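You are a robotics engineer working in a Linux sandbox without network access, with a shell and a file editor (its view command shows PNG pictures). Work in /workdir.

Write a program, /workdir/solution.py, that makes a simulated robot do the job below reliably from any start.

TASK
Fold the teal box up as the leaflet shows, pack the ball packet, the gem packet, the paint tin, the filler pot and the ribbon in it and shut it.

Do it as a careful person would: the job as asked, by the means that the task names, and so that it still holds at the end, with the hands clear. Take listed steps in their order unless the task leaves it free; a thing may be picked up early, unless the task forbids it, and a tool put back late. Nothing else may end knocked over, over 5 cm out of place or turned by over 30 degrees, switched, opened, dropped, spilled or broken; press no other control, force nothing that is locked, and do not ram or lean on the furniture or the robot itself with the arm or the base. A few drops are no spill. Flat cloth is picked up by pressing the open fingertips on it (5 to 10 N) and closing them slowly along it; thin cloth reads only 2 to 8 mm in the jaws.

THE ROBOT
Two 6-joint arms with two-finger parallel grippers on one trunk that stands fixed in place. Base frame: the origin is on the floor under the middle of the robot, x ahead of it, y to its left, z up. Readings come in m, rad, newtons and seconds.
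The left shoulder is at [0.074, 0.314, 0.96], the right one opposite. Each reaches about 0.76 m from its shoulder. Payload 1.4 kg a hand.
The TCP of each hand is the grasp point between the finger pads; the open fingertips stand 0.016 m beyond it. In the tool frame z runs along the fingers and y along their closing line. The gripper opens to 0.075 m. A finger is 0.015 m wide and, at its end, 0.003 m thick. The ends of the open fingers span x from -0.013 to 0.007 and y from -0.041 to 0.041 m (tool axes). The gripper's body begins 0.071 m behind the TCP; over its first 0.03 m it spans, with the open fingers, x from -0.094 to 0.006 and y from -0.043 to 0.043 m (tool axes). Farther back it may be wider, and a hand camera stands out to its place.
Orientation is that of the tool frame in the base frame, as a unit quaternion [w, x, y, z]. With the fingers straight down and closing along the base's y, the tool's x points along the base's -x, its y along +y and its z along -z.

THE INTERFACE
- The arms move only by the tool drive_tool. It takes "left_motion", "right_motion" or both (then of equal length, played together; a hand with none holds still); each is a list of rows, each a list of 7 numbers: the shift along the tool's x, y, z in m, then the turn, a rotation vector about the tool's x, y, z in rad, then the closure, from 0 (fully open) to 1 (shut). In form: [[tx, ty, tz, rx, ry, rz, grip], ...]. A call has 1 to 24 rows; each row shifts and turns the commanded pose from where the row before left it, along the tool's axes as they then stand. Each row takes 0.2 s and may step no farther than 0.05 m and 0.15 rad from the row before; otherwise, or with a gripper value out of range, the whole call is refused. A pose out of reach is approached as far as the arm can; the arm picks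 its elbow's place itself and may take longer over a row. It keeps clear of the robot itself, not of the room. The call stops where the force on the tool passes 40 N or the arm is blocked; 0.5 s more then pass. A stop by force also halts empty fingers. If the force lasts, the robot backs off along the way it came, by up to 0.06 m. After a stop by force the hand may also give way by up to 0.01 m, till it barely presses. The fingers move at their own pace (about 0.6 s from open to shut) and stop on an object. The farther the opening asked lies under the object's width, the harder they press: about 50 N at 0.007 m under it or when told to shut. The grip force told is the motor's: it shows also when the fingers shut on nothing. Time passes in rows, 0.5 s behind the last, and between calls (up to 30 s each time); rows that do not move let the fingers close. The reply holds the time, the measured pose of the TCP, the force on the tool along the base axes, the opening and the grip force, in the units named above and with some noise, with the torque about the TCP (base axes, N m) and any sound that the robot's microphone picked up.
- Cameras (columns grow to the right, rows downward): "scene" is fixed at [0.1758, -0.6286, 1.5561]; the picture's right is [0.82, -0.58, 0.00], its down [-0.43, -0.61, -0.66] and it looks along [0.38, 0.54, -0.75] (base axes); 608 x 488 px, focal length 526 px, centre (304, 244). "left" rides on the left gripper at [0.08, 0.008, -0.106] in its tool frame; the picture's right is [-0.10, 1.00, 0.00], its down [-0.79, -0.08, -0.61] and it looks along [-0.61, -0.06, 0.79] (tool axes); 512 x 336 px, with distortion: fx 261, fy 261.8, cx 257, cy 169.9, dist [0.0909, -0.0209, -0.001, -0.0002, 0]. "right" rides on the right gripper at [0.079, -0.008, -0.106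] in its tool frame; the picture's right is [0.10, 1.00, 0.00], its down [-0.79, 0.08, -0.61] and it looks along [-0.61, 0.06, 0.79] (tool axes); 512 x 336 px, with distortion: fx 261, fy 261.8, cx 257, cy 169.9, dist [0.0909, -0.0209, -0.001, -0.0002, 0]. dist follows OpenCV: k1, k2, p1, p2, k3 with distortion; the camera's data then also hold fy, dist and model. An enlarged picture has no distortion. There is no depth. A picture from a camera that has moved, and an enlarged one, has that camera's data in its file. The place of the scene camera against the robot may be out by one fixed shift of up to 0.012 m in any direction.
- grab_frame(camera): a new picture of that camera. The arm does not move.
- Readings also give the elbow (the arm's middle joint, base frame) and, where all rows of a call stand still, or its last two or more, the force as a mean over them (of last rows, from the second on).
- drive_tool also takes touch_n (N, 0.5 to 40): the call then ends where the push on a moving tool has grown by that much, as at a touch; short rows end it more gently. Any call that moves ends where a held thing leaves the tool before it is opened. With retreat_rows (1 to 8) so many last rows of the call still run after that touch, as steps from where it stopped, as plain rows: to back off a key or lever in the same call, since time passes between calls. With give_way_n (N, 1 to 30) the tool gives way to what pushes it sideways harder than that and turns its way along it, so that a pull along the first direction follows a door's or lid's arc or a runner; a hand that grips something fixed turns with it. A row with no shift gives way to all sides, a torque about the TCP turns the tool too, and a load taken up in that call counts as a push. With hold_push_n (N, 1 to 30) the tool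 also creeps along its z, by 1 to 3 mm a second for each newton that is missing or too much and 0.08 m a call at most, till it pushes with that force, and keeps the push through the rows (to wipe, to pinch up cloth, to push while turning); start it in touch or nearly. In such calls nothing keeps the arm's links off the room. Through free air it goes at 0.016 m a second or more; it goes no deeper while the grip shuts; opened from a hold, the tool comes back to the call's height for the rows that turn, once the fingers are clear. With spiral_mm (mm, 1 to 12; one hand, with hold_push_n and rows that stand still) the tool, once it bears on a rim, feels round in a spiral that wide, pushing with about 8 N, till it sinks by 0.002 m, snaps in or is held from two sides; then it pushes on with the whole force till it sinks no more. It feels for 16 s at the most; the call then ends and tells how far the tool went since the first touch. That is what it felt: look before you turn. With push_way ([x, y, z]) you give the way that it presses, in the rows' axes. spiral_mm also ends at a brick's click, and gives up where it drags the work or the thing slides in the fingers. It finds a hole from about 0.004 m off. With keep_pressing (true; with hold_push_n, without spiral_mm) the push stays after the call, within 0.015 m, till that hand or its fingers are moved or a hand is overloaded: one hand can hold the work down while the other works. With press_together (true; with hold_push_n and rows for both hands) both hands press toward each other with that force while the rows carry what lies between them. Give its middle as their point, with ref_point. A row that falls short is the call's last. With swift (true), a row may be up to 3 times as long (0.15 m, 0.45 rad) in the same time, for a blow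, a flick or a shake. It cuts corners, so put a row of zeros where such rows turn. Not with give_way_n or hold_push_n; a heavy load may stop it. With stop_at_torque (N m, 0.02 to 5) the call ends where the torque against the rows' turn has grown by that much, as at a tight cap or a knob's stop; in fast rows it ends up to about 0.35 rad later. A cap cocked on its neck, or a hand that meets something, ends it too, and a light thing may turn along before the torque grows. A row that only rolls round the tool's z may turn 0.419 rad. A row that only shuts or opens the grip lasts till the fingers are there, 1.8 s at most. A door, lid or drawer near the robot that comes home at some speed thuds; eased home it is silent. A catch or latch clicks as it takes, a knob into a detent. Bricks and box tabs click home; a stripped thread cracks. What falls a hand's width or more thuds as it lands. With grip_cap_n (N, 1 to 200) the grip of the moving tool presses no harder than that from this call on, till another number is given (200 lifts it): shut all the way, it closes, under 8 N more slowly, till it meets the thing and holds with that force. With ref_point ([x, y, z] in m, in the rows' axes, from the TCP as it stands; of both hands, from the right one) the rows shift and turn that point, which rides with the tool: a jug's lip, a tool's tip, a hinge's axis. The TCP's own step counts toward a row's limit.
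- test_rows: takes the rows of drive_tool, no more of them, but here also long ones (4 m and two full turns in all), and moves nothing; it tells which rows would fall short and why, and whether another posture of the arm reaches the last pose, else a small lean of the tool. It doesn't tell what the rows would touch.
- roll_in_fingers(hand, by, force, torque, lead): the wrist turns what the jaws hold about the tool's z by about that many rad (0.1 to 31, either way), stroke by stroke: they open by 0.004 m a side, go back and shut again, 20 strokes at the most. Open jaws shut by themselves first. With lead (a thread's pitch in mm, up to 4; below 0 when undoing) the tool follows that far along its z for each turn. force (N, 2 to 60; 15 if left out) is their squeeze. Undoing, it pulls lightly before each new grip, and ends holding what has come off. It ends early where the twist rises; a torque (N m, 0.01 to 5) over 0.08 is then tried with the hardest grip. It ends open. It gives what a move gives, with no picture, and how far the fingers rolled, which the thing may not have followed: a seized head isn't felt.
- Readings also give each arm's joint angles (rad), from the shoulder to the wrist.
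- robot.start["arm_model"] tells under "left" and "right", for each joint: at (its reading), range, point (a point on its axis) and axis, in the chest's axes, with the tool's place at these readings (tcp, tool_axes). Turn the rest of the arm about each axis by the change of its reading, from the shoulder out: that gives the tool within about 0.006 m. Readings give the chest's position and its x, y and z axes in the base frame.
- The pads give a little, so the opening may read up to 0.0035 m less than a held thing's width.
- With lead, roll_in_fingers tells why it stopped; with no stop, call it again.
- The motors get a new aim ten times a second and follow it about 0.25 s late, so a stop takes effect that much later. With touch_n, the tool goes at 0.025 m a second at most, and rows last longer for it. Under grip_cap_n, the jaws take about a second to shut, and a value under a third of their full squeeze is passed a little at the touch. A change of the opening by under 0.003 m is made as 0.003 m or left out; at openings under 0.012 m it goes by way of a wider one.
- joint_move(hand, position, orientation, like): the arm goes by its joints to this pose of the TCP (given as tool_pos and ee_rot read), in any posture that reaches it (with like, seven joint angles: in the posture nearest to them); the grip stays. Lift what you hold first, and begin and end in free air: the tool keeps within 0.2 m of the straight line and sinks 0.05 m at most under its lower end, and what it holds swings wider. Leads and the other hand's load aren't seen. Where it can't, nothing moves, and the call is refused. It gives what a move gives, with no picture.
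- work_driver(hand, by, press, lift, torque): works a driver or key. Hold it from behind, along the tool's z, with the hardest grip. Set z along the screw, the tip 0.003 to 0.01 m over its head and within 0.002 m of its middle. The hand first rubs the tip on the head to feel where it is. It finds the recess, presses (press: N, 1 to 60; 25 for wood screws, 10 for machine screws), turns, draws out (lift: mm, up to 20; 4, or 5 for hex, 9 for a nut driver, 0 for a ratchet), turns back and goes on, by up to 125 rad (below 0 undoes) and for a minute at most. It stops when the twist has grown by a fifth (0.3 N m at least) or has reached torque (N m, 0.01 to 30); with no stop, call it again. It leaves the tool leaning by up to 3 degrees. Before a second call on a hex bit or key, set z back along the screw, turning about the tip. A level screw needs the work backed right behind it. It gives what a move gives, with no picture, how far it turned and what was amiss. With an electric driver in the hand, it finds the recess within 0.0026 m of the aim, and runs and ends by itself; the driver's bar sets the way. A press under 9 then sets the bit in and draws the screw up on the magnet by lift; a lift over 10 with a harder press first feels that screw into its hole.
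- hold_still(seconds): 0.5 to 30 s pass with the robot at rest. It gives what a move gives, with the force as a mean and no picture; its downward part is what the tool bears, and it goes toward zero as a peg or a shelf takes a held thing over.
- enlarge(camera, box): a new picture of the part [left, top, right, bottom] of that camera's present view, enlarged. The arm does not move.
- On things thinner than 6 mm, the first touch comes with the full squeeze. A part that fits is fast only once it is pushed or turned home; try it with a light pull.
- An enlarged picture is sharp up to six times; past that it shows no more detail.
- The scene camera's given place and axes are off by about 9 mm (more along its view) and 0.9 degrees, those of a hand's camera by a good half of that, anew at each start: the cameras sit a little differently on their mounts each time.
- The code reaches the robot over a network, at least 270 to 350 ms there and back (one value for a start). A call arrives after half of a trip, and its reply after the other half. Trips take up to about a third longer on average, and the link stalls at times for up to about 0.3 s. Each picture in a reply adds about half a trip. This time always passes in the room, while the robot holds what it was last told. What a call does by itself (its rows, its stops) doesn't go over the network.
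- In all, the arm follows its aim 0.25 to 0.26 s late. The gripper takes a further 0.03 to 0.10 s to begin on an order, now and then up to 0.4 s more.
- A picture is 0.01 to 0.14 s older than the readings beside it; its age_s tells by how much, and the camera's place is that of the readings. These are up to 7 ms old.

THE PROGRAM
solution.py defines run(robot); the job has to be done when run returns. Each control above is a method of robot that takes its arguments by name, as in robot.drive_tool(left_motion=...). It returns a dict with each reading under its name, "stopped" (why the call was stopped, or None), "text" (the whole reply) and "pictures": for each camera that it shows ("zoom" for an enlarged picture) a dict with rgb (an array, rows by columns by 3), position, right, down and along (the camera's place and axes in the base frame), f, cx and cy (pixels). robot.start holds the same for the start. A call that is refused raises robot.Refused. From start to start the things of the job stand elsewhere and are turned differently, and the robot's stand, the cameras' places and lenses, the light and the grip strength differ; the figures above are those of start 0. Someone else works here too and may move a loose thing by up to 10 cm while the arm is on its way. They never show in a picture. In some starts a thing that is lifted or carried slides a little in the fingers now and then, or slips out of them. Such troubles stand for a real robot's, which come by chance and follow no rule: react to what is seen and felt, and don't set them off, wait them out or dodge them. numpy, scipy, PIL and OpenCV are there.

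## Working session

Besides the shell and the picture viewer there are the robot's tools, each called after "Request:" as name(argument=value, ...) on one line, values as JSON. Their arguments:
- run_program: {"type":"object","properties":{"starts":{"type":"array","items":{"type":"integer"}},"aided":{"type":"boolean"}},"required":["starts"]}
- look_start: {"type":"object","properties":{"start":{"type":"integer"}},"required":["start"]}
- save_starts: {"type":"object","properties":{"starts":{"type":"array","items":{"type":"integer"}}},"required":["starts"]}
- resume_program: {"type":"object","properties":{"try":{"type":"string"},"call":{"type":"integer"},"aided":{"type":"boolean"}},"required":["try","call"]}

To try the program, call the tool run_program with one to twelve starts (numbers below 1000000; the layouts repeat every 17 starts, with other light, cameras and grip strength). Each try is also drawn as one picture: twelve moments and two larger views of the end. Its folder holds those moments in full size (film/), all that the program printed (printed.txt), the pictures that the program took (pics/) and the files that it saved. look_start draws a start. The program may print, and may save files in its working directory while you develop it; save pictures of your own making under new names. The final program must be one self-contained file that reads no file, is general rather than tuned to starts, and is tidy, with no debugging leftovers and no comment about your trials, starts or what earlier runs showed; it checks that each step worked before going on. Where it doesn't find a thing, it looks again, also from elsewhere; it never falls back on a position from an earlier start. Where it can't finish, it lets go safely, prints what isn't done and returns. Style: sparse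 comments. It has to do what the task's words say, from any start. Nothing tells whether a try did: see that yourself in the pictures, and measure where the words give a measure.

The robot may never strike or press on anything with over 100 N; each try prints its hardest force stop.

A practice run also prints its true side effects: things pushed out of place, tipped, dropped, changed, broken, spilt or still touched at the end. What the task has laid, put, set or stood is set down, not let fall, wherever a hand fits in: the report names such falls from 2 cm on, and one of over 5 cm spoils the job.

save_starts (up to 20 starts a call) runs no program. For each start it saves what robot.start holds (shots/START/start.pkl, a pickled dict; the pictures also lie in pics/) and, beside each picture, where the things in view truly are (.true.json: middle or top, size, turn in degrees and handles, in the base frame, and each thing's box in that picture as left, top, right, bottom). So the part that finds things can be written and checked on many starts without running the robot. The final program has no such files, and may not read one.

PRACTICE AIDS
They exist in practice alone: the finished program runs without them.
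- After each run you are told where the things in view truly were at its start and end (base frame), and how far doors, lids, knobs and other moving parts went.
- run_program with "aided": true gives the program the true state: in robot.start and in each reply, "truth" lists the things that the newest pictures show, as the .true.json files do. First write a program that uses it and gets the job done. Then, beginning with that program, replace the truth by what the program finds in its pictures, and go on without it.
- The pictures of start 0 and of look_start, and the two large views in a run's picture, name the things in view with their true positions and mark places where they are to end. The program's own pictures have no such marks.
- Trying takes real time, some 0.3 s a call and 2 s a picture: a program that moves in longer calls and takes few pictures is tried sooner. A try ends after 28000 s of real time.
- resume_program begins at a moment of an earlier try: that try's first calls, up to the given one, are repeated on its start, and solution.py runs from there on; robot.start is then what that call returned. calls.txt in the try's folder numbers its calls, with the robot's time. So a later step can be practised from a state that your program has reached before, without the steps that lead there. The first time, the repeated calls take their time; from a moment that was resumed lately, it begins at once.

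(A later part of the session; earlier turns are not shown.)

```bash
cd /workdir && cat src/d_arm.py
```

```text
OPENING = 0.075
TIP = np.array([-0.003, 0, 0.016])
NO_FORCE = np.zeros(3)


class Trouble(Exception):
    pass


def tool(z, cam, point, at=TIP):
    """The pose with the fingers along z, the camera towards cam and the tool's point at on this point."""
    R = aim(z, cam)
    return frame(R, point - R @ at)


def raised(pose, height):
    return frame(None, Z * height) @ pose


def backed(pose, distance):
    return pose @ frame(None, -Z * distance)


def hand_hull(width):
    """Points on the fingers, the gripper's body and the camera, with the jaws this wide."""
    fingers = [(x, side * (500 * width + y), 16 - d) for d in range(0, 72, 7) for x in np.linspace(-13 - 0.93 * d, 7, 5)
               for y in (0, 3 + 0.325 * d) for side in (-1, 1)]
    body = itertools.product(np.linspace(-94, 6, 6), (-43, 0, 43), [-71])
    camera = itertools.product((60, 97), (-20, 20), (-93, -118))
    return np.array([*fingers, *body, *camera]) / 1000


class Hand:
    """One arm: what it was told, where it is meant to be, and how its readings differ from the truth."""

    # joint offsets, base shift, camera shift and turn, give of the big and the small joints under weight
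    PRIOR = np.r_[0, -0.03, np.zeros(13), 0.1 * RAD, 0.7 * RAD]
    SPREAD = np.r_[0.02, 0.04, 0.04, 0.08, 0.04, 0.03, [0.015] * 3, 0.004, 0.004, 0.007, [0.007] * 3, 0.04 * RAD, 0.3 * RAD]
    SOFTNESS = 1 / np.repeat([80, 10], 3)
    FLEX = np.repeat([0.06, 0.42], 3) * RAD
    # balls that stand for the hand
    BALLS = np.array([(0, 0, 0, 24), (-12, 0, -35, 17), (-50, 0, -50, 17), (-12, 35, -85, 15), (-12, -35, -85, 15),
                      (-75, 35, -85, 15), (-75, -35, -85, 15), (-44, 0, -125, 32), (80, 0, -106, 15)]) / 1000

    def __init__(self, start, name):
        self.name = name
        self.chain = Chain(start, name)
        self.mount = inv(read_pose(start, name)) @ View(start["pictures"][name]).read
        self.errors = self.PRIOR.copy()
        self.width, self.at, self.cap = OPENING, TIP, 200
        self.note(start)
        self.yield_to_stop()
        self.adrift = False

    def note(self, reply):
        self.read = read_pose(reply, self.name)
        self.opening, self.squeeze = reply[self.name + "_gripper_width"], reply[self.name + "_gripper_force"]

    def yield_to_stop(self):
        self.told, self.force, self.trim, self.adrift = self.read, NO_FORCE, np.zeros(6), True
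        self.want = self.true(self.chain.solve(self.read)[0])

    def bend(self, q, errors):
        return errors[:6] - np.repeat(errors[15:], 3) * self.chain.weights(q)

    def true(self, q, errors=None):
        errors = self.errors if errors is None else errors
        return frame(None, errors[6:9]) @ self.chain.forward(q + self.bend(q, errors))

    def joints(self, pose):
        """What the motors read when the hand truly has this pose."""
        q = self.chain.solve(frame(None, -self.errors[6:9]) @ pose)[0]
        return q - self.bend(q - self.bend(q, self.errors), self.errors)

    def lens(self, errors):
        return self.mount @ frame(rot(errors[12:15]), errors[9:12])

    def camera(self, view, errors=None):
        errors = self.errors if errors is None else errors
        q = self.chain.solve(view.read @ inv(self.mount))[0]
        return self.true(q, errors) @ self.lens(errors)

    def order(self, pose, force=NO_FORCE, at=TIP):
        """The joint angles to command so that the soft arm has this pose and pushes with this force."""
        q = self.joints(pose)
        if not force.any():
            return q
        lead = self.chain.torques(q, at, force) * (self.SOFTNESS + self.FLEX)
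        shift, turn = gap(self.chain.forward(q), self.chain.forward(q + lead))
        return q + lead / max(1, shift / 0.082, turn / 0.26)

    @property
    def pose(self):
        q = self.chain.solve(self.read)[0]
        return self.true(q - self.FLEX * self.chain.torques(q, self.at, self.force))

    def ease(self, pose, force=NO_FORCE, at=TIP):
        """How far this pose keeps from the joints' ends, the table, the trunk and the other arm; below 0 it can't be had."""
        height = (apply(pose, self.BALLS[3:, :3])[:, 2] - self.BALLS[3:, 3]).min() - TABLE - 0.01
        return min(3 * height, *(self.room(self.order(pose, f, at)) for f in ((force, NO_FORCE) if force.any() else (force,))))

    def lifted(self, pose, height):
        """The pose raised, and drawn in as far as the arm's length asks for."""
        pose = raised(pose, max(0, height))
        inward = frame(None, 0.005 * unit((self.chain.point[0] - pose[:3, 3]) * [1, 1, 0]))
        for _ in range(30):
            if self.joints(pose)[2] > self.chain.range[2, 0] + 0.04:
                break
            pose = inward @ pose
        return pose

    def balls(self, pose):
        elbow, knuckle, wrist = self.chain.solve(pose)[1]
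        centres = np.vstack([apply(pose, self.BALLS[:, :3]), wrist, knuckle, (elbow + 3 * knuckle) / 4])
        return np.c_[centres, np.r_[self.BALLS[:, 3], 0.05, 0.04, 0.05]]

    def room(self, q):
        balls = self.balls(self.chain.forward(q))
        plate = np.hypot(np.maximum(balls[:, 0] - 0.175, 0), np.maximum(np.abs(balls[:, 2] - 0.858) - 0.038, 0))
        other = (np.linalg.norm(balls[:, None, :3] - self.others[:, :3], axis=2) - self.others[:, 3]).min(1)
        room = (np.minimum(plate, other) - balls[:, 3]).min()
        return min((q - self.chain.range[:, 0]).min(), (self.chain.range[:, 1] - q).min(), 3 * room)

    def easiest(self, options, poses, enough=0.07):
        """The first option whose poses are all had with ease, else the one that comes nearest to that."""
        best, most = None, -np.inf
        for option in options:
            ease = min(self.ease(*p) if isinstance(p, tuple) else self.ease(p) for p in poses(option))
            if ease > most:
                best, most = option, ease
            if ease > enough:
                break
        return best

    def calibrate(self, sightings, spot, leeway):
        """Fits the errors to views of the box at rest; gives the box's spot and each view's misfit in m."""
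        seen = [(view, inv(view.pose) @ fit.box.pose, fit.covariance[:6, :6]) for view, fit in sightings]
        seen = [(view, T, np.linalg.inv(np.linalg.cholesky(4 * C + np.diag(np.repeat([0.0005, 0.002], 3) ** 2))))
                for view, T, C in seen]
        prior, spread = np.r_[self.PRIOR, spot], np.r_[self.SPREAD, leeway, leeway, 5 * leeway]

        def misses(p):
            box = lying(*p[-3:])
            poses = [self.camera(view, p[:-3]) @ T for view, T, _ in seen]
            return [np.r_[T[:3, 3] - box[:3, 3], rotvec(T[:3, :3] @ box[:3, :3].T)] for T in poses]

        def residuals(p):
            return np.concatenate([W @ miss for miss, (_, _, W) in zip(misses(p), seen)] + [(p - prior) / spread])

        p = least_squares(residuals, np.r_[self.errors, spot], loss="soft_l1", f_scale=2, x_scale=spread, ftol=1e-3).x
        self.errors = p[:-3]
        self.want = self.true(self.chain.solve(self.told)[0])
        return p[-3:], np.linalg.norm(np.array(misses(p))[:, :3], axis=1)


class Rig:
    """Moves the hands by true poses."""

    def __init__(self, robot):
        self.robot = robot
        self.left, self.right = self.hands = [Hand(robot.start, name) for name in ("left", "right")]
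        self.clicks = 0
        self.note(robot.start)

    def note(self, reply):
        for hand in self.hands:
            hand.note(reply)
        for hand, other in (self.hands, self.hands[::-1]):
            hand.others = other.balls(other.read)
        self.clicks += sum(line.count("click") for line in reply.get("text", "").split("\n") if line.startswith("heard"))
        return reply

    def wait(self, seconds):
        self.note(self.robot.hold_still(seconds=seconds))

    def view(self, hand):
        view = View(self.robot.grab_frame(camera=hand.name)["pictures"][hand.name])
        hull = hand_hull(hand.opening + 0.001)
        fingers, body = hull[hull[:, 2] > -0.06], hull[hull[:, 2] == -0.071]
        parts = fingers[fingers[:, 1] > 0], fingers[fingers[:, 1] < 0], np.r_[body, body - 0.035 * Z]
        view.pose = hand.lens(hand.errors)
        view.hide(parts)
        view.pose = hand.camera(view)
        return view

    def play(self, hand, steps, cap=200):
        """Drives through joint angles and openings. A card's edge that slips off a finger is no reason to stop."""
        for _ in range(50):
            rows, reached, told = [], [], hand.told
            for index, (q, width) in enumerate(steps):
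                pose = hand.chain.forward(np.clip(q, *(hand.chain.range + [0.005, -0.005]).T))
                shift, turn = gap(told, pose)
                count = int(max(shift / 0.048, turn / 0.145)) + 1
                for way in [blend(told, pose, (i + 1) / count) for i in range(count)]:
                    step, told = inv(told) @ way, way
                    rows.append([*step[:3, 3].tolist(), *rotvec(step[:3, :3]).tolist(),
                                 float(np.clip(1 - width / OPENING, 0, 1))])
                    reached.append((index, way))
            reply = self.note(self.robot.drive_tool(**{hand.name + "_motion": rows[:24]}, grip_cap_n=min(cap, hand.cap)))
            stop = reply["stopped"]
            short = re.search(r"row (\d+): ([^;]*); short by (\S+) m and ([\d.]+) rad", reply["text"])
            if stop:
                self.recover(hand, stop)
                steps = steps[reached[int(re.search(r"row (\d+)", stop)[1]) - 1][0]:]
            elif short:
                if float(short[3]) > 0.008 or float(short[4]) > 0.15:
                    hand.yield_to_stop()
                    raise Trouble(short[2])
                hand.told, hand.adrift = hand.read, True
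                steps = steps[reached[int(short[1]) - 1][0] + 1:]
                if not steps:
                    return
            elif len(rows) > 24:
                hand.told, steps = reached[23][1], steps[reached[24][0]:]
            else:
                hand.told = told
                return
        raise Trouble("the arm keeps being stopped")

    def recover(self, hand, stop):
        """A stop takes the push off both hands; one that was holding the work takes it up again."""
        other = self.left if hand is self.right else self.right
        for each in self.hands:
            each.told, each.adrift = each.read, True
        if other.name + " hand" in stop:
            other.yield_to_stop()
        elif other.force.any():
            self.move(other, other.want, force=other.force, at=other.at)
        if "left the tool" not in stop:
            hand.yield_to_stop()
            raise Trouble(stop)

    def move(self, hand, poses, width=None, force=NO_FORCE, at=TIP, speed=0.15, turn=0.7, settle=0, cap=200):
        """Goes straight from pose to pose; settle is how often the arm's lag is then made up for."""
        poses = poses if isinstance(poses, list) else [poses]
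        widths = width if isinstance(width, list) else [hand.width if width is None else width] * len(poses)
        steps = []
        for pose, hand.width in zip(poses, widths):
            shift, angle = gap(hand.want, pose)
            count = int(max(5 * shift / speed, 5 * angle / turn, np.linalg.norm(force - hand.force) / 4)) + 1
            for s in np.arange(1, count + 1) / count:
                q = hand.order(hand.lifted(blend(hand.want, pose, s), 0), (1 - s) * hand.force + s * force, at)
                steps.append((q + hand.trim, hand.width))
            hand.want, hand.force, hand.at = pose, force, at
        self.play(hand, steps, cap)
        for _ in range(settle):
            if np.linalg.norm(apply(hand.pose, at) - apply(hand.want, at)) < 0.001:
                break
            lag = hand.joints(hand.want) - hand.joints(hand.pose)
            hand.trim = np.clip(hand.trim + 0.8 * lag, -0.03, 0.03)
            self.play(hand, [(hand.order(hand.want, force, at) + hand.trim, hand.width)], cap)

    def grip(self, hand, width, cap=200):
        self.move(hand, hand.want, width, hand.force, hand.at, cap=cap)

    def travel(self, hand, pose, width=None, over=0.0):
        """Goes by the joints through free air, on a long way with the fingertips at the height over; they close last."""
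        way = [hand.want, pose]
        shift, turn = gap(*way)
        if shift > 0.05 or turn > 0.5:
            way[1:1] = [hand.lifted(T, over - apply(T, TIP)[2]) for T in way]
        if hand.adrift:
            self.anchor(hand)
        low, high = (hand.chain.range + [0.01, -0.01]).T
        way = [np.clip(hand.joints(T), low, high) for T in way]
        width = hand.width if width is None else width
        steps = []
        for a, b in zip(way, way[1:]):
            hand.width = width if b is way[-1] else max(width, hand.width)
            count = int(np.abs(b - a) @ [0.5, 0.5, 0.4, 0.25, 0.2, 0.05] / 0.06 + np.abs(b - a).max() / 0.16) + 1
            steps += [(q, hand.width) for q in np.linspace(a, b, count + 1)[1:]]
        hand.want, hand.force, hand.trim = hand.true(way[-1]), NO_FORCE, np.zeros(6)
        self.play(hand, steps)

    def anchor(self, hand):
        """After a stop the commanded pose is known only roughly; a move by the joints sets it anew."""
        pose = hand.read
        x, y, z, w = Rotation.from_matrix(pose[:3, :3]).as_quat().tolist()
        try:
            self.note(self.robot.joint_move(hand=hand.name, position=pose[:3, 3].tolist(), orientation=[w, x, y, z]))
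        except self.robot.Refused:
            return
        hand.told, hand.adrift = pose, False
```

```bash
cd /workdir && cat src/e_watch.py
```

```text
class Ground:
    """Where the table is free, by the votes of several views."""

    CELL = 0.005
    XS, YS = np.arange(0.15, 0.75, CELL), np.arange(-0.7, 0.4, CELL)

    def __init__(self, views):
        points = np.stack(np.broadcast_arrays(self.XS[:, None], self.YS, TABLE), -1)
        red, _, blue = np.moveaxis([view.rgb for view in views], -1, 0)
        warmth = (red - blue).clip(0) / np.sqrt(red + 10)
        flat = (warmth > 0.55 * np.percentile(warmth, 96)) | (np.array([view.teal for view in views]) > 0.15)
        past_fingers = cv2.erode(np.float32(np.sum(flat, 0) > 1), np.ones((7, 7)))
        seen = free = 0
        for view, mask in zip(views, flat):
            uv = view.project(points)
            steep = (view.eye[2] - TABLE) / np.linalg.norm(points - view.eye, axis=-1)
            vote = steep ** 8 * view.holds(uv) * sample(past_fingers, uv)
            seen, free = seen + vote, free + vote * sample(np.float32(mask), uv)
        self.blocked = cv2.medianBlur(np.float32(free < 0.55 * seen), 3)
        off_table = self.blocked[:, (self.YS > -0.45) & (self.YS < -0.08)].mean(1) > 0.25
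        self.edge = self.XS[off_table & (self.XS < 0.42)].max(initial=0.15) + self.CELL / 2
        self.blocked[self.XS < self.edge + 0.015] = 0

    def spot(self, ideal, support, parts):
        """The spot nearest to the ideal one that is support behind the table's edge and has these rectangles free."""
        def cost(spot):
            x, y = self.XS - spot[0], self.YS - spot[1]
            hits = sum(self.blocked[(x > x0) & (x < x1)][:, (y > y0) & (y < y1)].sum() for x0, x1, y0, y1 in parts)
            overhang = max(0, self.edge + support - spot[0])
            return 0.01 * hits + 30 * overhang + np.hypot(2 * (spot[0] - ideal[0]), spot[1] - ideal[1])

        shifts = itertools.product(np.arange(-0.04, 0.061, self.CELL), np.arange(-0.2, 0.001, self.CELL))
        return (*min((np.add(ideal, shift) for shift in shifts), key=cost), 0.0)


class Watch(Rig):
    """Keeps track of the box."""

    PARKS = {"left": (0.29, 0.48, 0.96), "right": (0.29, -0.48, 0.96)}
    # fingertips (x; y from the box's middle; height), the camera's side, and where the fingers point
    STUDIES = {
        "right": [(0.34, -0.02, 0.19, 180, 0.1, 0), (0.40, 0.03, 0.16, 250, 0, 0.2), (0.33, 0.08, 0.15, 215, 0.2, 0.4),
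                  (0.45, 0.04, 0.13, 170, 0.45, 0), (0.40, 0.04, 0.11, 125, 0, -0.1), (0.38, -0.12, 0.17, 95, 0.1, -0.2),
                  (0.32, -0.13, 0.11, 150, -0.2, -0.2), (0.44, -0.18, 0.12, 190, 0.3, -0.3),
                  (0.36, -0.22, 0.12, 230, -0.3, 0), (0.44, -0.16, 0.15, 275, 0.3, 0.1),
                  (0.35, -0.05, 0.11, 265, -0.35, 0.1), (0.32, -0.06, 0.12, 185, 0, 0.5)],
        "left": [(0.40, 0.24, 0.19, 90, 0.1, -0.35), (0.33, 0.16, 0.16, 130, 0.1, -0.1), (0.45, 0.20, 0.13, 60, 0, -0.3),
                 (0.42, 0.12, 0.12, 175, 0.3, -0.5), (0.32, 0.10, 0.13, 200, 0, -0.2), (0.34, 0.02, 0.15, 160, 0.3, -0.4),
                 (0.40, 0.06, 0.12, 100, 0.35, -0.3), (0.36, 0.24, 0.12, 105, -0.25, -0.1), (0.31, 0.17, 0.11, 170, -0.2, 0),
                 (0.44, 0.28, 0.13, 70, -0.1, -0.6)],
    }

    def __init__(self, robot):
        super().__init__(robot)
        self.box = Box(lying(0.43, -0.25, 0))
        # the range of each crease that has moved unseen, and other states that the box may have sprung to
        self.unsure, self.rivals = {}, []
        self.ground = self.scene_pose = self.home = None

    def scene(self):
        view = View(self.robot.grab_frame(camera="scene")["pictures"]["scene"])
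        view.pose = view.read if self.scene_pose is None else self.scene_pose
        return view

    def clear_height(self):
        corners = [apply(T, np.c_[PANELS[n][3], np.zeros(len(PANELS[n][3]))]) for n, T in self.box.frames.items()]
        return max(TABLE + 0.085, np.vstack(corners)[:, 2].max() + 0.035)

    def go(self, hand, pose, width=None, over=None):
        self.travel(hand, pose, width, over or self.clear_height())

    def park(self, hand):
        pose = tool(-Z, -X, np.array(self.PARKS[hand.name]))
        if gap(pose, hand.want)[0] > 0.01:
            self.go(hand, pose, OPENING)

    def levelled(self):
        return self.box.moved(lying(*self.box.spot))

    def look(self, hand):
        """Takes the box's state from this hand's camera, if the picture settles it."""
        view, fits = self.view(hand), []
        for fold, unsure in [({}, self.unsure), *self.rivals]:
            fit = find_box(self.levelled().folded(fold), view, unsure)
            if fit.good and all(fit.shows(crease) for crease in unsure):
                fits.append(fit)
        if fits:
            self.box, self.unsure, self.rivals = max(fits, key=lambda fit: fit.count * fit.share).box, {}, []
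        return bool(fits)

    def glance(self):
        """Takes the box's rough place from the scene camera."""
        play = LYING * [1, 1, 8, 1, 1, 1]
        fit = find_box(self.levelled(), self.scene(), self.unsure, play, 0.25, 0.8)
        if fit.count > 60 and fit.share > 0.5:
            self.box = self.box.moved(lying(*fit.box.spot))

    def search(self, hand):
        """Looks at the box from several sides until it is seen."""
        for _ in range(2):
            crease = next(reversed(self.unsure), "base")
            middle = apply(self.box.frames[crease], np.r_[PANELS[crease][3].mean(0), 0])
            middle = np.r_[(2 * middle[:2] + self.box.pose[:2, 3]) / 3, self.clear_height() + 0.04]
            poses = [tool(-Z - 0.15 * side, side, middle + 0.07 * side) for side in map(heading, np.arange(8) * np.pi / 4)]
            poses = [T for T in poses if hand.ease(T) > 0.03 and T[0, 3] < self.box.spot[0] + 0.08]
            for pose in sorted(poses, key=lambda T: gap(T, hand.want)[1]):
                self.go(hand, pose)
                self.grip(hand, 0)
                if self.look(hand):
                    return
            self.glance()
        raise Trouble("the box can't be made out")

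    def see(self, hand):
        if not self.look(hand):
            self.search(hand)

    def lies_at(self, spot, leeway=0.012):
        shift, turn = gap(self.box.pose, lying(*spot))
        return shift < leeway and turn < 6 * leeway

    def hover(self, hand, pose, width, over=None):
        """Goes to a pose that is a function of the box, and makes sure from there that the box is where it was."""
        for _ in range(5):
            if self.home and not self.lies_at(self.home, 0.03):
                raise Trouble("the box has been moved")
            aimed = pose()
            self.go(hand, aimed, width, over)
            if not self.look(hand):
                before = None if self.unsure else self.box.pose
                self.search(hand)
                if before is not None and gap(before, self.box.pose)[0] < 0.005:
                    self.go(hand, pose(), width, over)
                    return
            elif gap(aimed, pose())[0] < 0.015:
                return
        raise Trouble("the box doesn't stay in its place")

    def study(self, hand, leeway):
        """Learns the arm's errors from many views of the box; leeway is how well its place is known."""
        views, sightings, spot = [], [], self.box.spot
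        for x, y, z, cam, *lean in self.STUDIES[hand.name]:
            point = np.array([x, spot[1] + y, TABLE + z])
            out = unit((point - hand.chain.point[0]) * [1, 1, 0])
            poses = [tool([*lean, -1] + 0.12 * k * out, heading(cam * RAD), point - 0.025 * k * out) for k in range(4)]
            pose = hand.easiest(poses, lambda pose: [pose], 0.03)
            if hand.ease(pose) < 0.03:
                continue
            self.go(hand, pose, OPENING)
            views.append(self.view(hand))
            fit = find_box(self.box, views[-1], None, LOOSE, reaches=(40, 30, 20, 12, 8, 5, 3, 2, 2))
            if fit.good and fit.count > 75:
                sightings.append((views[-1], fit))
                if len(sightings) in (1, 4):
                    self.box = self.box.moved(lying(*hand.calibrate(sightings, spot, leeway)[0]))
        if len(sightings) < 6:
            raise Trouble("too few views show the box")
        spot, misses = hand.calibrate(sightings, spot, leeway)
        self.box = self.box.moved(lying(*spot))
        if np.sort(misses)[-2] > 0.008:
            hand.errors = hand.PRIOR.copy()
            hand.yield_to_stop()
            raise Trouble("the views of the box disagree")
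        for view in views:
            view.pose = hand.camera(view)
        return views

    def survey(self):
        self.park(self.left)
        self.glance()
        views = self.study(self.right, 0.03)
        for x, y, lean in ((0.37, 0.04, 0), (0.48, 0, 0.25), (0.47, -0.15, 0.2), (0.36, -0.3, -0.2)):
            self.go(self.right, tool([lean, 0, -1], -X, np.array([x, y, TABLE + 0.19])))
            views.append(self.view(self.right))
        self.ground = Ground(views)
        view = self.scene()
        fit = find_box(self.box, view, None, LOOSE * [0.4, 0.4, 0.4, 0.1, 0.1, 0.1])
        if fit.good:
            self.scene_pose = self.box.pose @ inv(fit.box.pose) @ view.pose
```

```bash
cd /workdir && cat src/f_fold.py
```

```text
class Pinch:
    """Jaws that stand across a crease: one finger beside it, the other at the free panel's edge.

    A flat panel is rolled up a little by its edge, a half-raised one is hoisted into the jaws and turned,
    and a standing one is pushed over while its edge slides up the pad."""

    def __init__(self, box, crease, along, cam, goal=150):
        _, hinge, self.axis, outline = PANELS[crease]
        self.box, self.cam, self.goal = box, cam, goal * RAD
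        self.out = np.cross(Z, self.axis)
        self.hinge = hinge + np.abs(self.axis) * along
        self.length = (outline @ self.out[:2]).max() - hinge @ self.out
        self.start = max(0, box.fold[crease]) * RAD
        sliding = self.start > 52 * RAD and goal > 130 and crease != "far"
        self.way = "roll" if self.start < 12 * RAD else "slide" if sliding else "hoist"
        span = self.length * np.cos(self.start) + CARD / 2 * np.sin(self.start)
        self.inset = {"roll": 0.003, "hoist": 0.005, "slide": min(0.044, 0.071 - span)}[self.way]
        self.force = box.pose[:3, :3] @ {"roll": -24 * Z - 3 * self.out, "hoist": -7 * Z, "slide": -21 * Z}[self.way]
        self.upright = -4 * RAD if self.way == "roll" else 0
        self.wide = min(OPENING, self.inset + span + 0.006)
        self.side = -np.sign(np.cross(-Z, cam) @ self.out)

    def at(self, width):
        return TIP + Y * self.side * width / 2

    def pose(self, lean, width, height=0.0, sprung=0.0):
        """sprung is the share of its own slope that the lid still has."""
        point = self.hinge - self.inset * self.out + Z * CARD / 2
        if point[1] < PANELS["back"][1][1]:
            point = apply(about(PANELS["back"][1], -X * sprung * self.box.fold["back"] * RAD), point)
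        point[2] += height + 0.003 * max(0, np.sin(lean))
        return self.box.pose @ tool(np.sin(lean) * self.out - np.cos(lean) * Z, self.cam, point, self.at(width))

    def width(self, angle, lean):
        c, d, rest = CARD / 2, self.inset, angle - lean
        if rest < np.pi / 2:
            return self.length * np.cos(rest) + c * np.sin(rest) + d * np.cos(lean) - c * np.sin(lean)
        return (c + d * np.sin(angle) + c * np.cos(angle)) / np.sin(rest)

    def stroke(self, most):
        """Leans and openings that push a standing panel over."""
        goal = min(self.goal, np.arccos(np.clip((0.004 - self.inset * np.cos(most)) / self.length, -1, 1)) + most)
        angles = np.linspace(self.start, goal, 2 + int((goal - self.start) / (3 * RAD)))
        leans = np.clip((angles - max(self.start, 60 * RAD)) / 2.2, 0, most)
        return [(lean, self.width(angle, lean)) for angle, lean in zip(angles, leans)]

    def hoisted(self, angle):
        """Pose and opening of jaws that have the panel at this angle, its edge stuck to one pad."""
        depth = min(self.length * np.sin(self.start) - CARD / 2, self.length / 2)
        a = min(angle, np.pi / 2)
        width = (depth * np.cos(a) + CARD) / np.sin(a)
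        across = self.length * np.cos(a) + CARD / 2 * np.sin(a) - width / 2
        height = self.length * np.sin(max(self.start, min(a - 8 * RAD, 60 * RAD))) - depth
        point = self.hinge + across * self.out + Z * height
        return self.box.pose @ about(self.hinge, self.axis * (angle - a)) @ tool(-Z, self.cam, point), width

    def key_poses(self, lean):
        last = (self.hoisted((90 + lean) * RAD)[0] if self.way == "hoist"
                else (self.pose(lean * RAD, 0.06), self.force, self.at(0.06)))
        return [self.pose(0, OPENING, 0.08, 1), (self.pose(0, self.wide), self.force, self.at(self.wide)), last]


class Folder(Watch):
    """Folds single panels."""

    def __init__(self, robot):
        super().__init__(robot)
        self.held, self.lean = None, 0

    def seize(self):
        self.grip(self.right, 0)
        if not 0.0003 < self.right.opening < 0.006:
            raise Trouble("the card isn't in the fingers")

    def let_go(self, width=0.03, back=0.045):
        self.grip(self.right, width)
        self.move(self.right, backed(self.right.want, back))
        self.drop_hold()

    def drop_hold(self):
        if self.held and not self.locked:
            self.box = self.box.folded(self.held[1])
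        self.held = None

    @property
    def locked(self):
        return self.clicks >= 2

    def turn(self, pose, start, goal, rest):
        """Holds a seized panel bent for a while, and lets it back before letting go."""
        self.move(self.right, [pose(angle) for angle in np.linspace(start, goal, 16)], speed=0.08)
        self.wait(7)
        self.move(self.right, [pose(angle) for angle in np.linspace(goal, rest, 8)], speed=0.08)

    def roll(self, p, most):
        hand, lean = self.right, p.upright
        width = p.width(p.start, lean)
        self.move(hand, [p.pose(lean, width)] * 6, width - 0.008, p.force, p.at(width), cap=8)
        for _ in range(5):
            width = hand.opening
            self.move(hand, [p.pose(lean, width)] * 3, width - 0.004, p.force, p.at(width))
            if hand.squeeze > 14:
                break
        self.move(hand, [p.pose(most / 2, width), p.pose(most, width)], None, p.force, p.at(width), turn=0.35)
        self.wait(6)
        self.release(p, most)

    def push_over(self, p, most):
        stroke = p.stroke(most)
        for part in (stroke[i:i + 12] for i in range(0, len(stroke), 12)):
            self.move(self.right, [p.pose(*way) for way in part], [width - 0.001 for _, width in part], p.force,
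                      p.at(part[-1][1]), turn=0.15)
        self.wait(7)
        self.release(p, stroke[-1][0])

    def release(self, p, lean):
        widths = list(np.linspace(self.right.opening, OPENING, 5))
        self.move(self.right, [p.pose(lean, width) for width in widths], widths, 0.6 * p.force, self.right.at)
        self.move(self.right, [p.pose(lean, OPENING, 0.003), p.pose(0, OPENING, 0.006)])

    def hoist(self, p, most):
        angles = np.arctan(1 / np.linspace(1 / np.tan(p.start), 0.05, 12))
        for part, force in ((angles[angles < 0.7], p.force), (angles[angles >= 0.7], NO_FORCE)):
            if len(part):
                poses, widths = zip(*map(p.hoisted, part))
                self.move(self.right, list(poses), list(widths), force, speed=0.025)
        self.seize()
        self.turn(lambda angle: p.hoisted(angle * RAD)[0], 90, min(p.goal / RAD, 90 + most / RAD), 85)
        self.grip(self.right, 0.04)

    def pinch(self, p):
        hand, lean = self.right, p.upright
        most = hand.easiest(range(57 if p.way == "hoist" else 36, 20, -3), p.key_poses, 0.035) * RAD
        slopes = np.linspace(1, 0, 5) if p.box.fold["back"] > 3 else [0]
        self.move(hand, p.pose(lean, p.wide, 0.058 if p.start > 0.2 else 0.03, slopes[0]), p.wide, settle=1)
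        self.move(hand, [p.pose(lean, p.wide, 0.004, s) for s in slopes], speed=0.08, settle=2)
        self.move(hand, p.pose(lean, p.wide, -0.004), speed=0.03)
        try:
            self.move(hand, p.pose(lean, p.wide), force=p.force, at=p.at(p.wide))
            {"roll": self.roll, "hoist": self.hoist, "slide": self.push_over}[p.way](p, most)
        except Trouble as trouble:
            print(f"A pinch is broken off: {trouble}")
            self.move(hand, [raised(hand.want, 0.004), p.pose(0, OPENING, 0.008)], OPENING)
        shifts = [p.pose(0, 0, 0, s)[:3, 3] - p.pose(0, 0)[:3, 3] for s in slopes[::-1]]
        self.move(hand, [frame(None, shift) @ hand.want for shift in shifts], speed=0.08)
        self.move(hand, [raised(hand.want, 0.03), p.pose(0, OPENING, 0.08, 1)], [hand.width, OPENING])

    def crease(self, name, site, least, wanted=0):
        """Bends a crease till it stays at the least angle, once more if it is short of the wanted one."""
        def plan():
            return Pinch(self.box, name, *site)

        for _ in range(12):
            self.hover(self.right, lambda: plan().pose(0, OPENING, 0.08, 1), OPENING)
            angle = self.box.fold[name]
            if angle >= max(least, wanted):
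                return
            wanted *= angle < least
            self.unsure = {"back": (0, 36)} if self.box.fold["back"] > 3 and "back" in lineage(name) else {}
            self.unsure[name] = max(-4, angle - 15), 110
            self.pinch(plan())
        raise Trouble(f"the {name} panel doesn't stay up")

    def side_site(self, sides):
        options = [(side, (along, cam)) for along in (0, -0.04) for side in sides for cam in (-Y, Y)]
        return self.right.easiest(options, lambda o: Pinch(self.box, o[0], *o[1]).key_poses(33), 0.15)

    def side_grip(self, side, along, tilt, cam, angle=None):
        """The pose in the box's frame of a hand that holds a side wall by its faces."""
        s = SIDES[side]
        grip = tool([-s * np.cos(tilt * RAD), np.sin(tilt * RAD), 0], cam, np.array([s * 0.1095, along, 0]))
        return Box(np.eye(4), {side: self.box.fold[side] if angle is None else angle}).frames[side] @ grip

    def take_side(self, grips, *poses):
        """Seizes a side wall in the easiest of these ways, given the poses that the box is to have."""
        def key_poses(how):
            grip = self.side_grip(*how, 89)
            return [backed(self.box.pose @ grip, 0.05)] + [T @ grip for T in (self.box.pose, *poses)]

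        side, *how = self.right.easiest(list(itertools.product(*grips)), key_poses, 0.1)
        self.hover(self.right, lambda: backed(self.box.pose @ self.side_grip(side, *how), 0.05), 0.036)
        self.move(self.right, self.box.pose @ self.side_grip(side, *how), settle=1)
        self.seize()
        self.held = self.side_grip(side, *how, 89), {side: self.box.fold[side]}
        self.box = self.box.folded({side: 89})
        self.carry(np.eye(4))

    def carry(self, *tilts, speed=0.06):
        """Moves the box in the right hand through these poses, given in the frame in which it lies."""
        self.move(self.right, [self.box.pose @ T @ self.held[0] for T in tilts], speed=speed, turn=5 * speed, settle=1)

    def slide(self, spot):
        self.box, self.home = self.box.moved(lying(*spot)), None
        self.carry(np.eye(4))

    def bring(self, spot, sides=tuple(SIDES)):
        """Slides the box to a spot by a side wall that stands."""
        self.home = None
        for _ in range(4):
            if self.lies_at(spot):
                self.home = spot
                return
            self.park(self.left)
            self.take_side([sides, (0, -0.04), (0, 20), (-Y, Y)], lying(*spot), raised(lying(*spot), 0.05))
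            self.slide(spot)
            self.let_go()
            self.see(self.right)
        raise Trouble("the box can't be brought to a free spot")

    def flat_spot(self, support=0.045):
        return self.ground.spot((0.40, -0.17), support, [(-0.14, 0.147, -0.15, 0.15), (-0.09, 0.09, 0.15, 0.22),
                                                         (-0.06, 0.13, 0.22, 0.27), (-0.13, 0.135, -0.35, -0.15)])

    def tray_spot(self, support=0.06):
        return self.ground.spot((0.39, -0.03), support, [(-0.095, 0.105, -0.15, 0.15), (-0.13, 0.135, -0.35, -0.15)])
```

```bash
cd /workdir && cat src/g_build.py
```

```text
def tipped(angle):
    return about(PANELS["back"][1] - Z * CARD / 2, X * angle * RAD)


class Builder(Folder):
    """Folds the box step by step."""

    HOLD = [["near"], [-0.03], (30, 20), (-Y, Y)]
    TRAY = {"front": 89.5, "top": 80, "inner": 99, "far": 89, "near": 89, "far front ear": 89.5, "near front ear": 89.5}

    def sides(self):
        for _ in SIDES:
            flat, self.home = [side for side in ("far", "near") if self.box.fold[side] < 68], None
            if flat:
                self.crease(*self.side_site(flat), 71)
            standing = [side for side in SIDES if self.box.fold[side] > 60]
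            self.bring(self.flat_spot() if "near" in standing else self.flat_spot(0.09), standing)
        # a far wall that leans out would hold its ear up in the inner wall's way
        if self.box.fold["far"] < 82:
            self.crease(*self.side_site(["far"]), 68, 82)

    def gauge_left(self):
        self.park(self.right)
        self.study(self.left, 0.002)

    def astride(self, point, tilt, width=0.0, finger=0, lean=0):
        """A hand whose jaws close along the box's y, pointing back by tilt; finger 1 is the front one, -1 the other."""
        z = rot(-X * tilt * RAD) @ [np.sin(lean * RAD), 0, -np.cos(lean * RAD)]
        return self.box.pose @ tool(z, -X, np.array(point), TIP + Y * finger * width / 2 + X * 0.0005 * lean)

    def pin(self, x):
        """The left hand pins the blank's front end to the table."""
        def pose(height):
            return self.astride([x, 0.182, CARD + height], 41)

        self.hover(self.left, lambda: backed(pose(0.02), 0.1), 0)
        self.move(self.left, pose(0.008), settle=1)
        self.move(self.left, pose(-0.004), speed=0.03)
        self.move(self.left, pose(0), force=-12 * Z)
        say('pinned', (apply(inv(self.box.pose) @ self.left.pose, TIP) * 1e3))

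    def unpin(self):
        self.move(self.left, self.left.want)
        self.move(self.left, backed(raised(self.left.want, 0.02), 0.1))

    def ear(self, name, least, goal):
        """Takes an ear by its faces from above and twists it in."""
        side = PANELS[name][0]
        s, e = SIDES[side], PANELS[name][2][0]

        def pose(angle, tilt, upright=87):
            grip = tool([-s * np.cos(tilt * RAD), -e * np.sin(tilt * RAD), 0], Y * e * s, np.array([s * 0.1135, e * 0.1305, 0]))
            return self.box.folded({side: upright, name: angle}).frames[name] @ grip

        def entry(lead, tilt):
            angle = self.box.fold[name]
            return frame(pose(angle + lead, tilt)[:3, :3], pose(angle, tilt, self.box.fold[side])[:3, 3])

        def key_poses(how):
            return [backed(entry(*how), 0.06), entry(*how)] + [pose(angle, how[1]) for angle in (60, 105, goal)]

        for _ in range(4):
            lead, tilt = self.right.easiest(list(itertools.product((0, 12, 22, 30), (0, 10, 20))), key_poses)
            self.hover(self.right, lambda: backed(entry(lead, tilt), 0.06), 0.04)
            if self.box.fold[name] > least:
                return
            self.move(self.right, entry(lead, tilt), settle=1)
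            self.unsure = {side: (55, 100), name: (0, 125)}
            self.grip(self.right, 0.015)
            self.seize()
            self.turn(lambda angle: pose(angle, tilt), self.box.fold[name] + lead, goal, 88)
            self.let_go(0.026, 0.07)
            self.see(self.right)
            if self.box.fold[name] > least:
                return
        raise Trouble(f"the {name} doesn't stay in")

    def ears(self):
        self.bring(self.flat_spot())
        pinned = None
        for name, pin in (("far back ear", -0.055), ("near back ear", -0.055), ("far front ear", -0.055), ("near front ear", 0.055)):
            least, goal = (66, 132) if "front" in name else (76, 149)
            if self.box.fold[name] > least:
                continue
            if pin != pinned:
                if pinned:
                    self.aside()
                    self.unpin()
                self.pin(pin)
                pinned = pin
            self.ear(name, least, goal)
        if pinned:
            self.unpin()

    def aside(self):
        self.go(self.right, tool([0.25, 0, -1], -X, apply(self.box.pose, [-0.03, -0.12, 0.13])))

    def front(self):
        """The right hand lifts the blank's front end for the left to get under it and push the wall up."""
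        def wedge(y, z):
            return self.astride([-0.01, y, z], 52)

        for _ in range(3):
            if self.box.fold["front"] > 35:
                return
            self.bring(self.flat_spot())
            self.take_side(self.HOLD, self.box.pose @ tipped(10), lying(*self.tray_spot()))
            self.carry(tipped(10))
            self.go(self.left, wedge(0.23, 0.11), 0)
            self.move(self.left, wedge(0.215, 0.024), settle=1)
            self.move(self.left, wedge(0.168, 0.022), speed=0.05)
            self.carry(np.eye(4))
            self.unsure = {"front": (0, 75), "top": (0, 15)}
            arc = [(25, 0.078), (35, 0.07), (50, 0.06), (65, 0.048), (80, 0.042), (86, 0.04)]
            self.move(self.left, [wedge(0.09 + r * np.cos(a * RAD), r * np.sin(a * RAD)) for a, r in arc], speed=0.06, settle=1)
            self.move(self.right, self.right.want, force=4 * Y)
            self.move(self.left, self.left.want, force=-4 * Y)
            self.wait(6)
            self.move(self.right, self.right.want)
            self.move(self.left, [wedge(0.125, 0.045), wedge(0.19, 0.06), wedge(0.22, 0.13)], speed=0.08)
            self.park(self.left)
            self.let_go()
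            self.see(self.right)
        raise Trouble("the front wall doesn't stay up")

    def top(self):
        """Takes the inner wall and the narrow top strip by their faces, so that only the strip's own crease can give."""
        hand, depth, press = self.right, 0.142, 2 * Y - 6 * Z

        def pose(front, top):
            point = np.array([0.0004 * lean - 0.014, depth + 0.01 * np.sin(lean * RAD), 0])
            grip = tool([np.sin(lean * RAD), -np.cos(lean * RAD), 0], -X, point)
            return self.box.folded({"front": front, "top": top}).frames["top"] @ grip

        def path(*corners):
            return [pose(*angles) for a, b in zip(corners, corners[1:]) for angles in np.linspace(a, b, 7)[1:]]

        def overhang():
            return 0.06 * np.sin((slope - self.box.fold["front"] - self.box.fold["top"]) * RAD)

        def entry(distance):
            return pose(self.box.fold["front"], slope - self.box.fold["front"]) @ frame(None, [0, overhang() / 2, -distance])

        for _ in range(4):
            if self.box.fold["top"] > 42:
                return
            self.bring(self.flat_spot())
            least = max(60, self.box.fold["front"] + self.box.fold["top"])
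            for lean, slope in sorted(itertools.product((0, 10, 20, 30), least + np.arange(0, 40, 10)),
                                      key=lambda way: way[0] + 1.5 * way[1]):
                if min(hand.ease(entry(0.075)), hand.ease(entry(0))) > 0.07:
                    break
            self.hover(hand, lambda: entry(0.075), OPENING)
            start = self.box.fold["front"], slope - self.box.fold["front"]
            self.unsure = {"front": (10, 75), "top": (0, 90)}
            self.move(hand, entry(0), min(OPENING, abs(overhang()) + 0.024), settle=2)
            self.move(hand, pose(*start), 0.008, speed=0.015, settle=1)
            self.seize()
            self.move(hand, path(start, (26, min(slope - 26, 70)), (27, 76)), force=press, speed=0.06)
            say('top', lean, slope, hand.pose[2, 3] - hand.want[2, 3])
            # a hand that stays high has the front wall in its grip too
            if hand.pose[2, 3] > hand.want[2, 3] + 0.018:
                self.move(hand, path((27, 76), start), speed=0.08)
                depth += 0.003
            else:
                self.move(hand, path((27, 76), (25, 105)), force=press, speed=0.08)
                self.wait(7)
                self.move(hand, path((25, 105), (35, 58)), speed=0.08)
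            self.let_go(0.04, 0.085)
            self.see(hand)
        raise Trouble("the wall's top doesn't stay bent")

    def clamp(self, height, width, tilt=0):
        """The left hand astride the front wall, with its front finger on the wall's outer face."""
        def pose(lean, height, width, tilt=0):
            return self.astride([-0.01, 0.088, height], tilt, width, 1, lean)

        def key_poses(lean):
            return [pose(lean, 0.09, OPENING), (pose(lean, 0.02, 0.01), -30 * Z)]

        self.lean = self.left.easiest((0, 8, 14, 20), key_poses)
        return pose(self.lean, height, width, tilt)

    def roll_over(self):
        """One finger of the left hand stands the front wall up, the other folds the inner wall down behind it."""
        hand, before = self.left, self.box

        def push(front, height, tilt, width):
            wall = Box(np.eye(4), {"front": front}).frames["front"]
            return self.astride(apply(wall, [-0.01, 0.0865 + height / 1000, -CARD / 2]), tilt, width / 1000, 1, self.lean)

        down = self.clamp(0.02, 0.038, 4)
        width = np.interp(sum(before.fold[name] for name in ("front", "top", "inner")), (100, 160), (0.04, 0.062))
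        point = apply(inv(before.pose) @ before.frames["inner"], [-0.01, 0.1845, -0.015 - CARD / 2])
        start = self.astride(point, 72 - 800 * width, width, -1, self.lean)
        self.go(hand, frame(None, [0, 0.02, 0.05]) @ start, width)
        self.move(hand, start, settle=1)
        self.box, self.unsure = before.folded(self.TRAY), {"front": (20, 95)}
        self.rivals = [(before.fold, {"front": (20, 95), "top": (30, 130)})]
        self.move(self.right, self.right.want, force=2 * Y)
        for *way, forward, press in ((50, 45, 58, 56, 0, 0), (65, 42, 52, 56, 2, 0), (80, 41, 46, 55, 3, 0), (89, 41, 40, 55, 4, 0),
                                     (89, 42, 28, 56, 4, 0), (89, 42, 18, 56, 3, 0), (89, 38, 14, 55, 2, 3),
                                     (89, 30, 12, 50, 1, 6), (89, 25, 8, 44, 0, 7)):
            if way[0] > before.fold["front"]:
                self.move(hand, push(*way), way[-1] / 1000, -forward * Y - press * Z, speed=0.04)
                say('roll', way, (apply(inv(self.box.pose) @ hand.pose, TIP) - apply(inv(self.box.pose) @ hand.want, TIP)) * 1e3)
        self.move(self.right, self.right.want)
        # the front ears stand in the way till the inner wall has wedged them back
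        for press in (7, 14, 21):
            if apply(hand.pose, TIP)[2] > TABLE + 0.027:
                self.move(hand, down, 0.038, -press * Z, speed=0.03)
                say('down', press, apply(hand.pose, TIP)[2])

    def lock_tabs(self):
        """Clamps the inner wall to the front wall and drags it down until its tabs click into their slots."""
        hand = self.left
        self.move(hand, self.clamp(0.02, 0.04), 0.04, speed=0.03, settle=2)
        for width in (0.033, 0.026, 0.02, 0.014, 0.009, 0.005):
            self.move(hand, [self.clamp(0.02, width)] * 2, width, speed=0.03)
        self.wait(3)
        for squeeze, press in ((13, 26), (18, 32), (10, 26), (24, 36)):
            if not self.locked:
                self.move(hand, self.clamp(0.022, 0.012), 0.016, settle=1)
                self.grip(hand, 0, cap=squeeze)
                say('closed', hand.opening, hand.squeeze)
                self.move(hand, [self.clamp(0.02, 0.008)] * 4, 0, -press * Z, cap=squeeze)
                say('dragged', squeeze, press)
                self.move(hand, hand.want, 0, -8 * Z, cap=squeeze)
        self.move(hand, hand.want, 0.04, hand.force)
        self.move(hand, [self.clamp(0.02, 0.055), self.clamp(0.1, 0.055)], OPENING)

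    def tray(self):
        for last in (False, False, True):
            if not self.locked:
                self.see(self.right)
                if not self.lies_at(self.tray_spot(), 0.03):
                    self.bring(self.flat_spot())
                if self.box.fold["front"] < 80 < self.box.fold["inner"]:
                    self.box, self.unsure = self.box.folded({"top": 55}), {"inner": (0, 100)}
                self.take_side(self.HOLD, lying(*self.tray_spot()))
                self.slide(self.tray_spot())
                if self.box.fold["front"] < 80:
                    self.roll_over()
                else:
                    self.go(self.left, self.clamp(0.1, 0.055), OPENING)
                self.lock_tabs()
            if self.locked:
                self.box, self.unsure, self.rivals = self.box.folded(self.TRAY), {}, []
            self.park(self.left)
            if self.held:
                self.carry(np.eye(4))
                self.let_go()
            self.see(self.right)
            if self.locked or last and self.clicks and self.box.fold["front"] > 86:
                return
        raise Trouble("the tabs don't click")

    def back(self):
        """Tips the tray over its back edge, so that the table folds the back wall."""
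        for _ in range(3):
            if self.box.fold["back"] > 12:
                return
            self.bring(self.tray_spot())
            self.take_side([["near"], [-0.03], [-25], [-Y]])
            most = self.right.easiest(range(88, 66, -4), lambda angle: [self.box.pose @ tipped(angle) @ self.held[0]], 0.02)
            tilts = [tipped(angle) for angle in np.linspace(0, most, 13)]
            self.unsure = {"back": (0, 45)}
            self.carry(*tilts, speed=0.1)
            self.carry(*tilts[::-1], speed=0.1)
            self.let_go()
            self.see(self.right)
        raise Trouble("the back wall doesn't stay up")

    def hold_tray(self):
        """The left hand takes the front wall and holds the tray down."""
        self.hover(self.left, lambda: self.clamp(0.1, 0.05), OPENING)
        self.move(self.left, self.clamp(0.035, 0.03), 0.05, speed=0.08, settle=1)
        self.move(self.left, self.clamp(0.035, 0.009), 0.03, speed=0.05, settle=1)
        self.grip(self.left, 0.004)
        if not 0.005 < self.left.opening < 0.014:
            raise Trouble("the front wall isn't in the fingers")
        self.move(self.left, self.left.want, force=-7 * Z)

    def release_tray(self):
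        self.move(self.left, self.left.want)
        self.move(self.left, [self.clamp(0.035, 0.03), self.clamp(0.1, 0.04)], 0.05)

    def wings(self):
        self.bring(self.tray_spot(0.082))
        self.park(self.right)
        self.hold_tray()
        for wing in ("far wing", "near wing"):
            if self.box.fold[wing] < 84:
                self.crease(wing, (-0.235, -Y, 157), 84)
        if self.box.fold["flap"] < 55:
            self.crease("flap", (-0.015, -X, 118), 55)
        self.release_tray()
```

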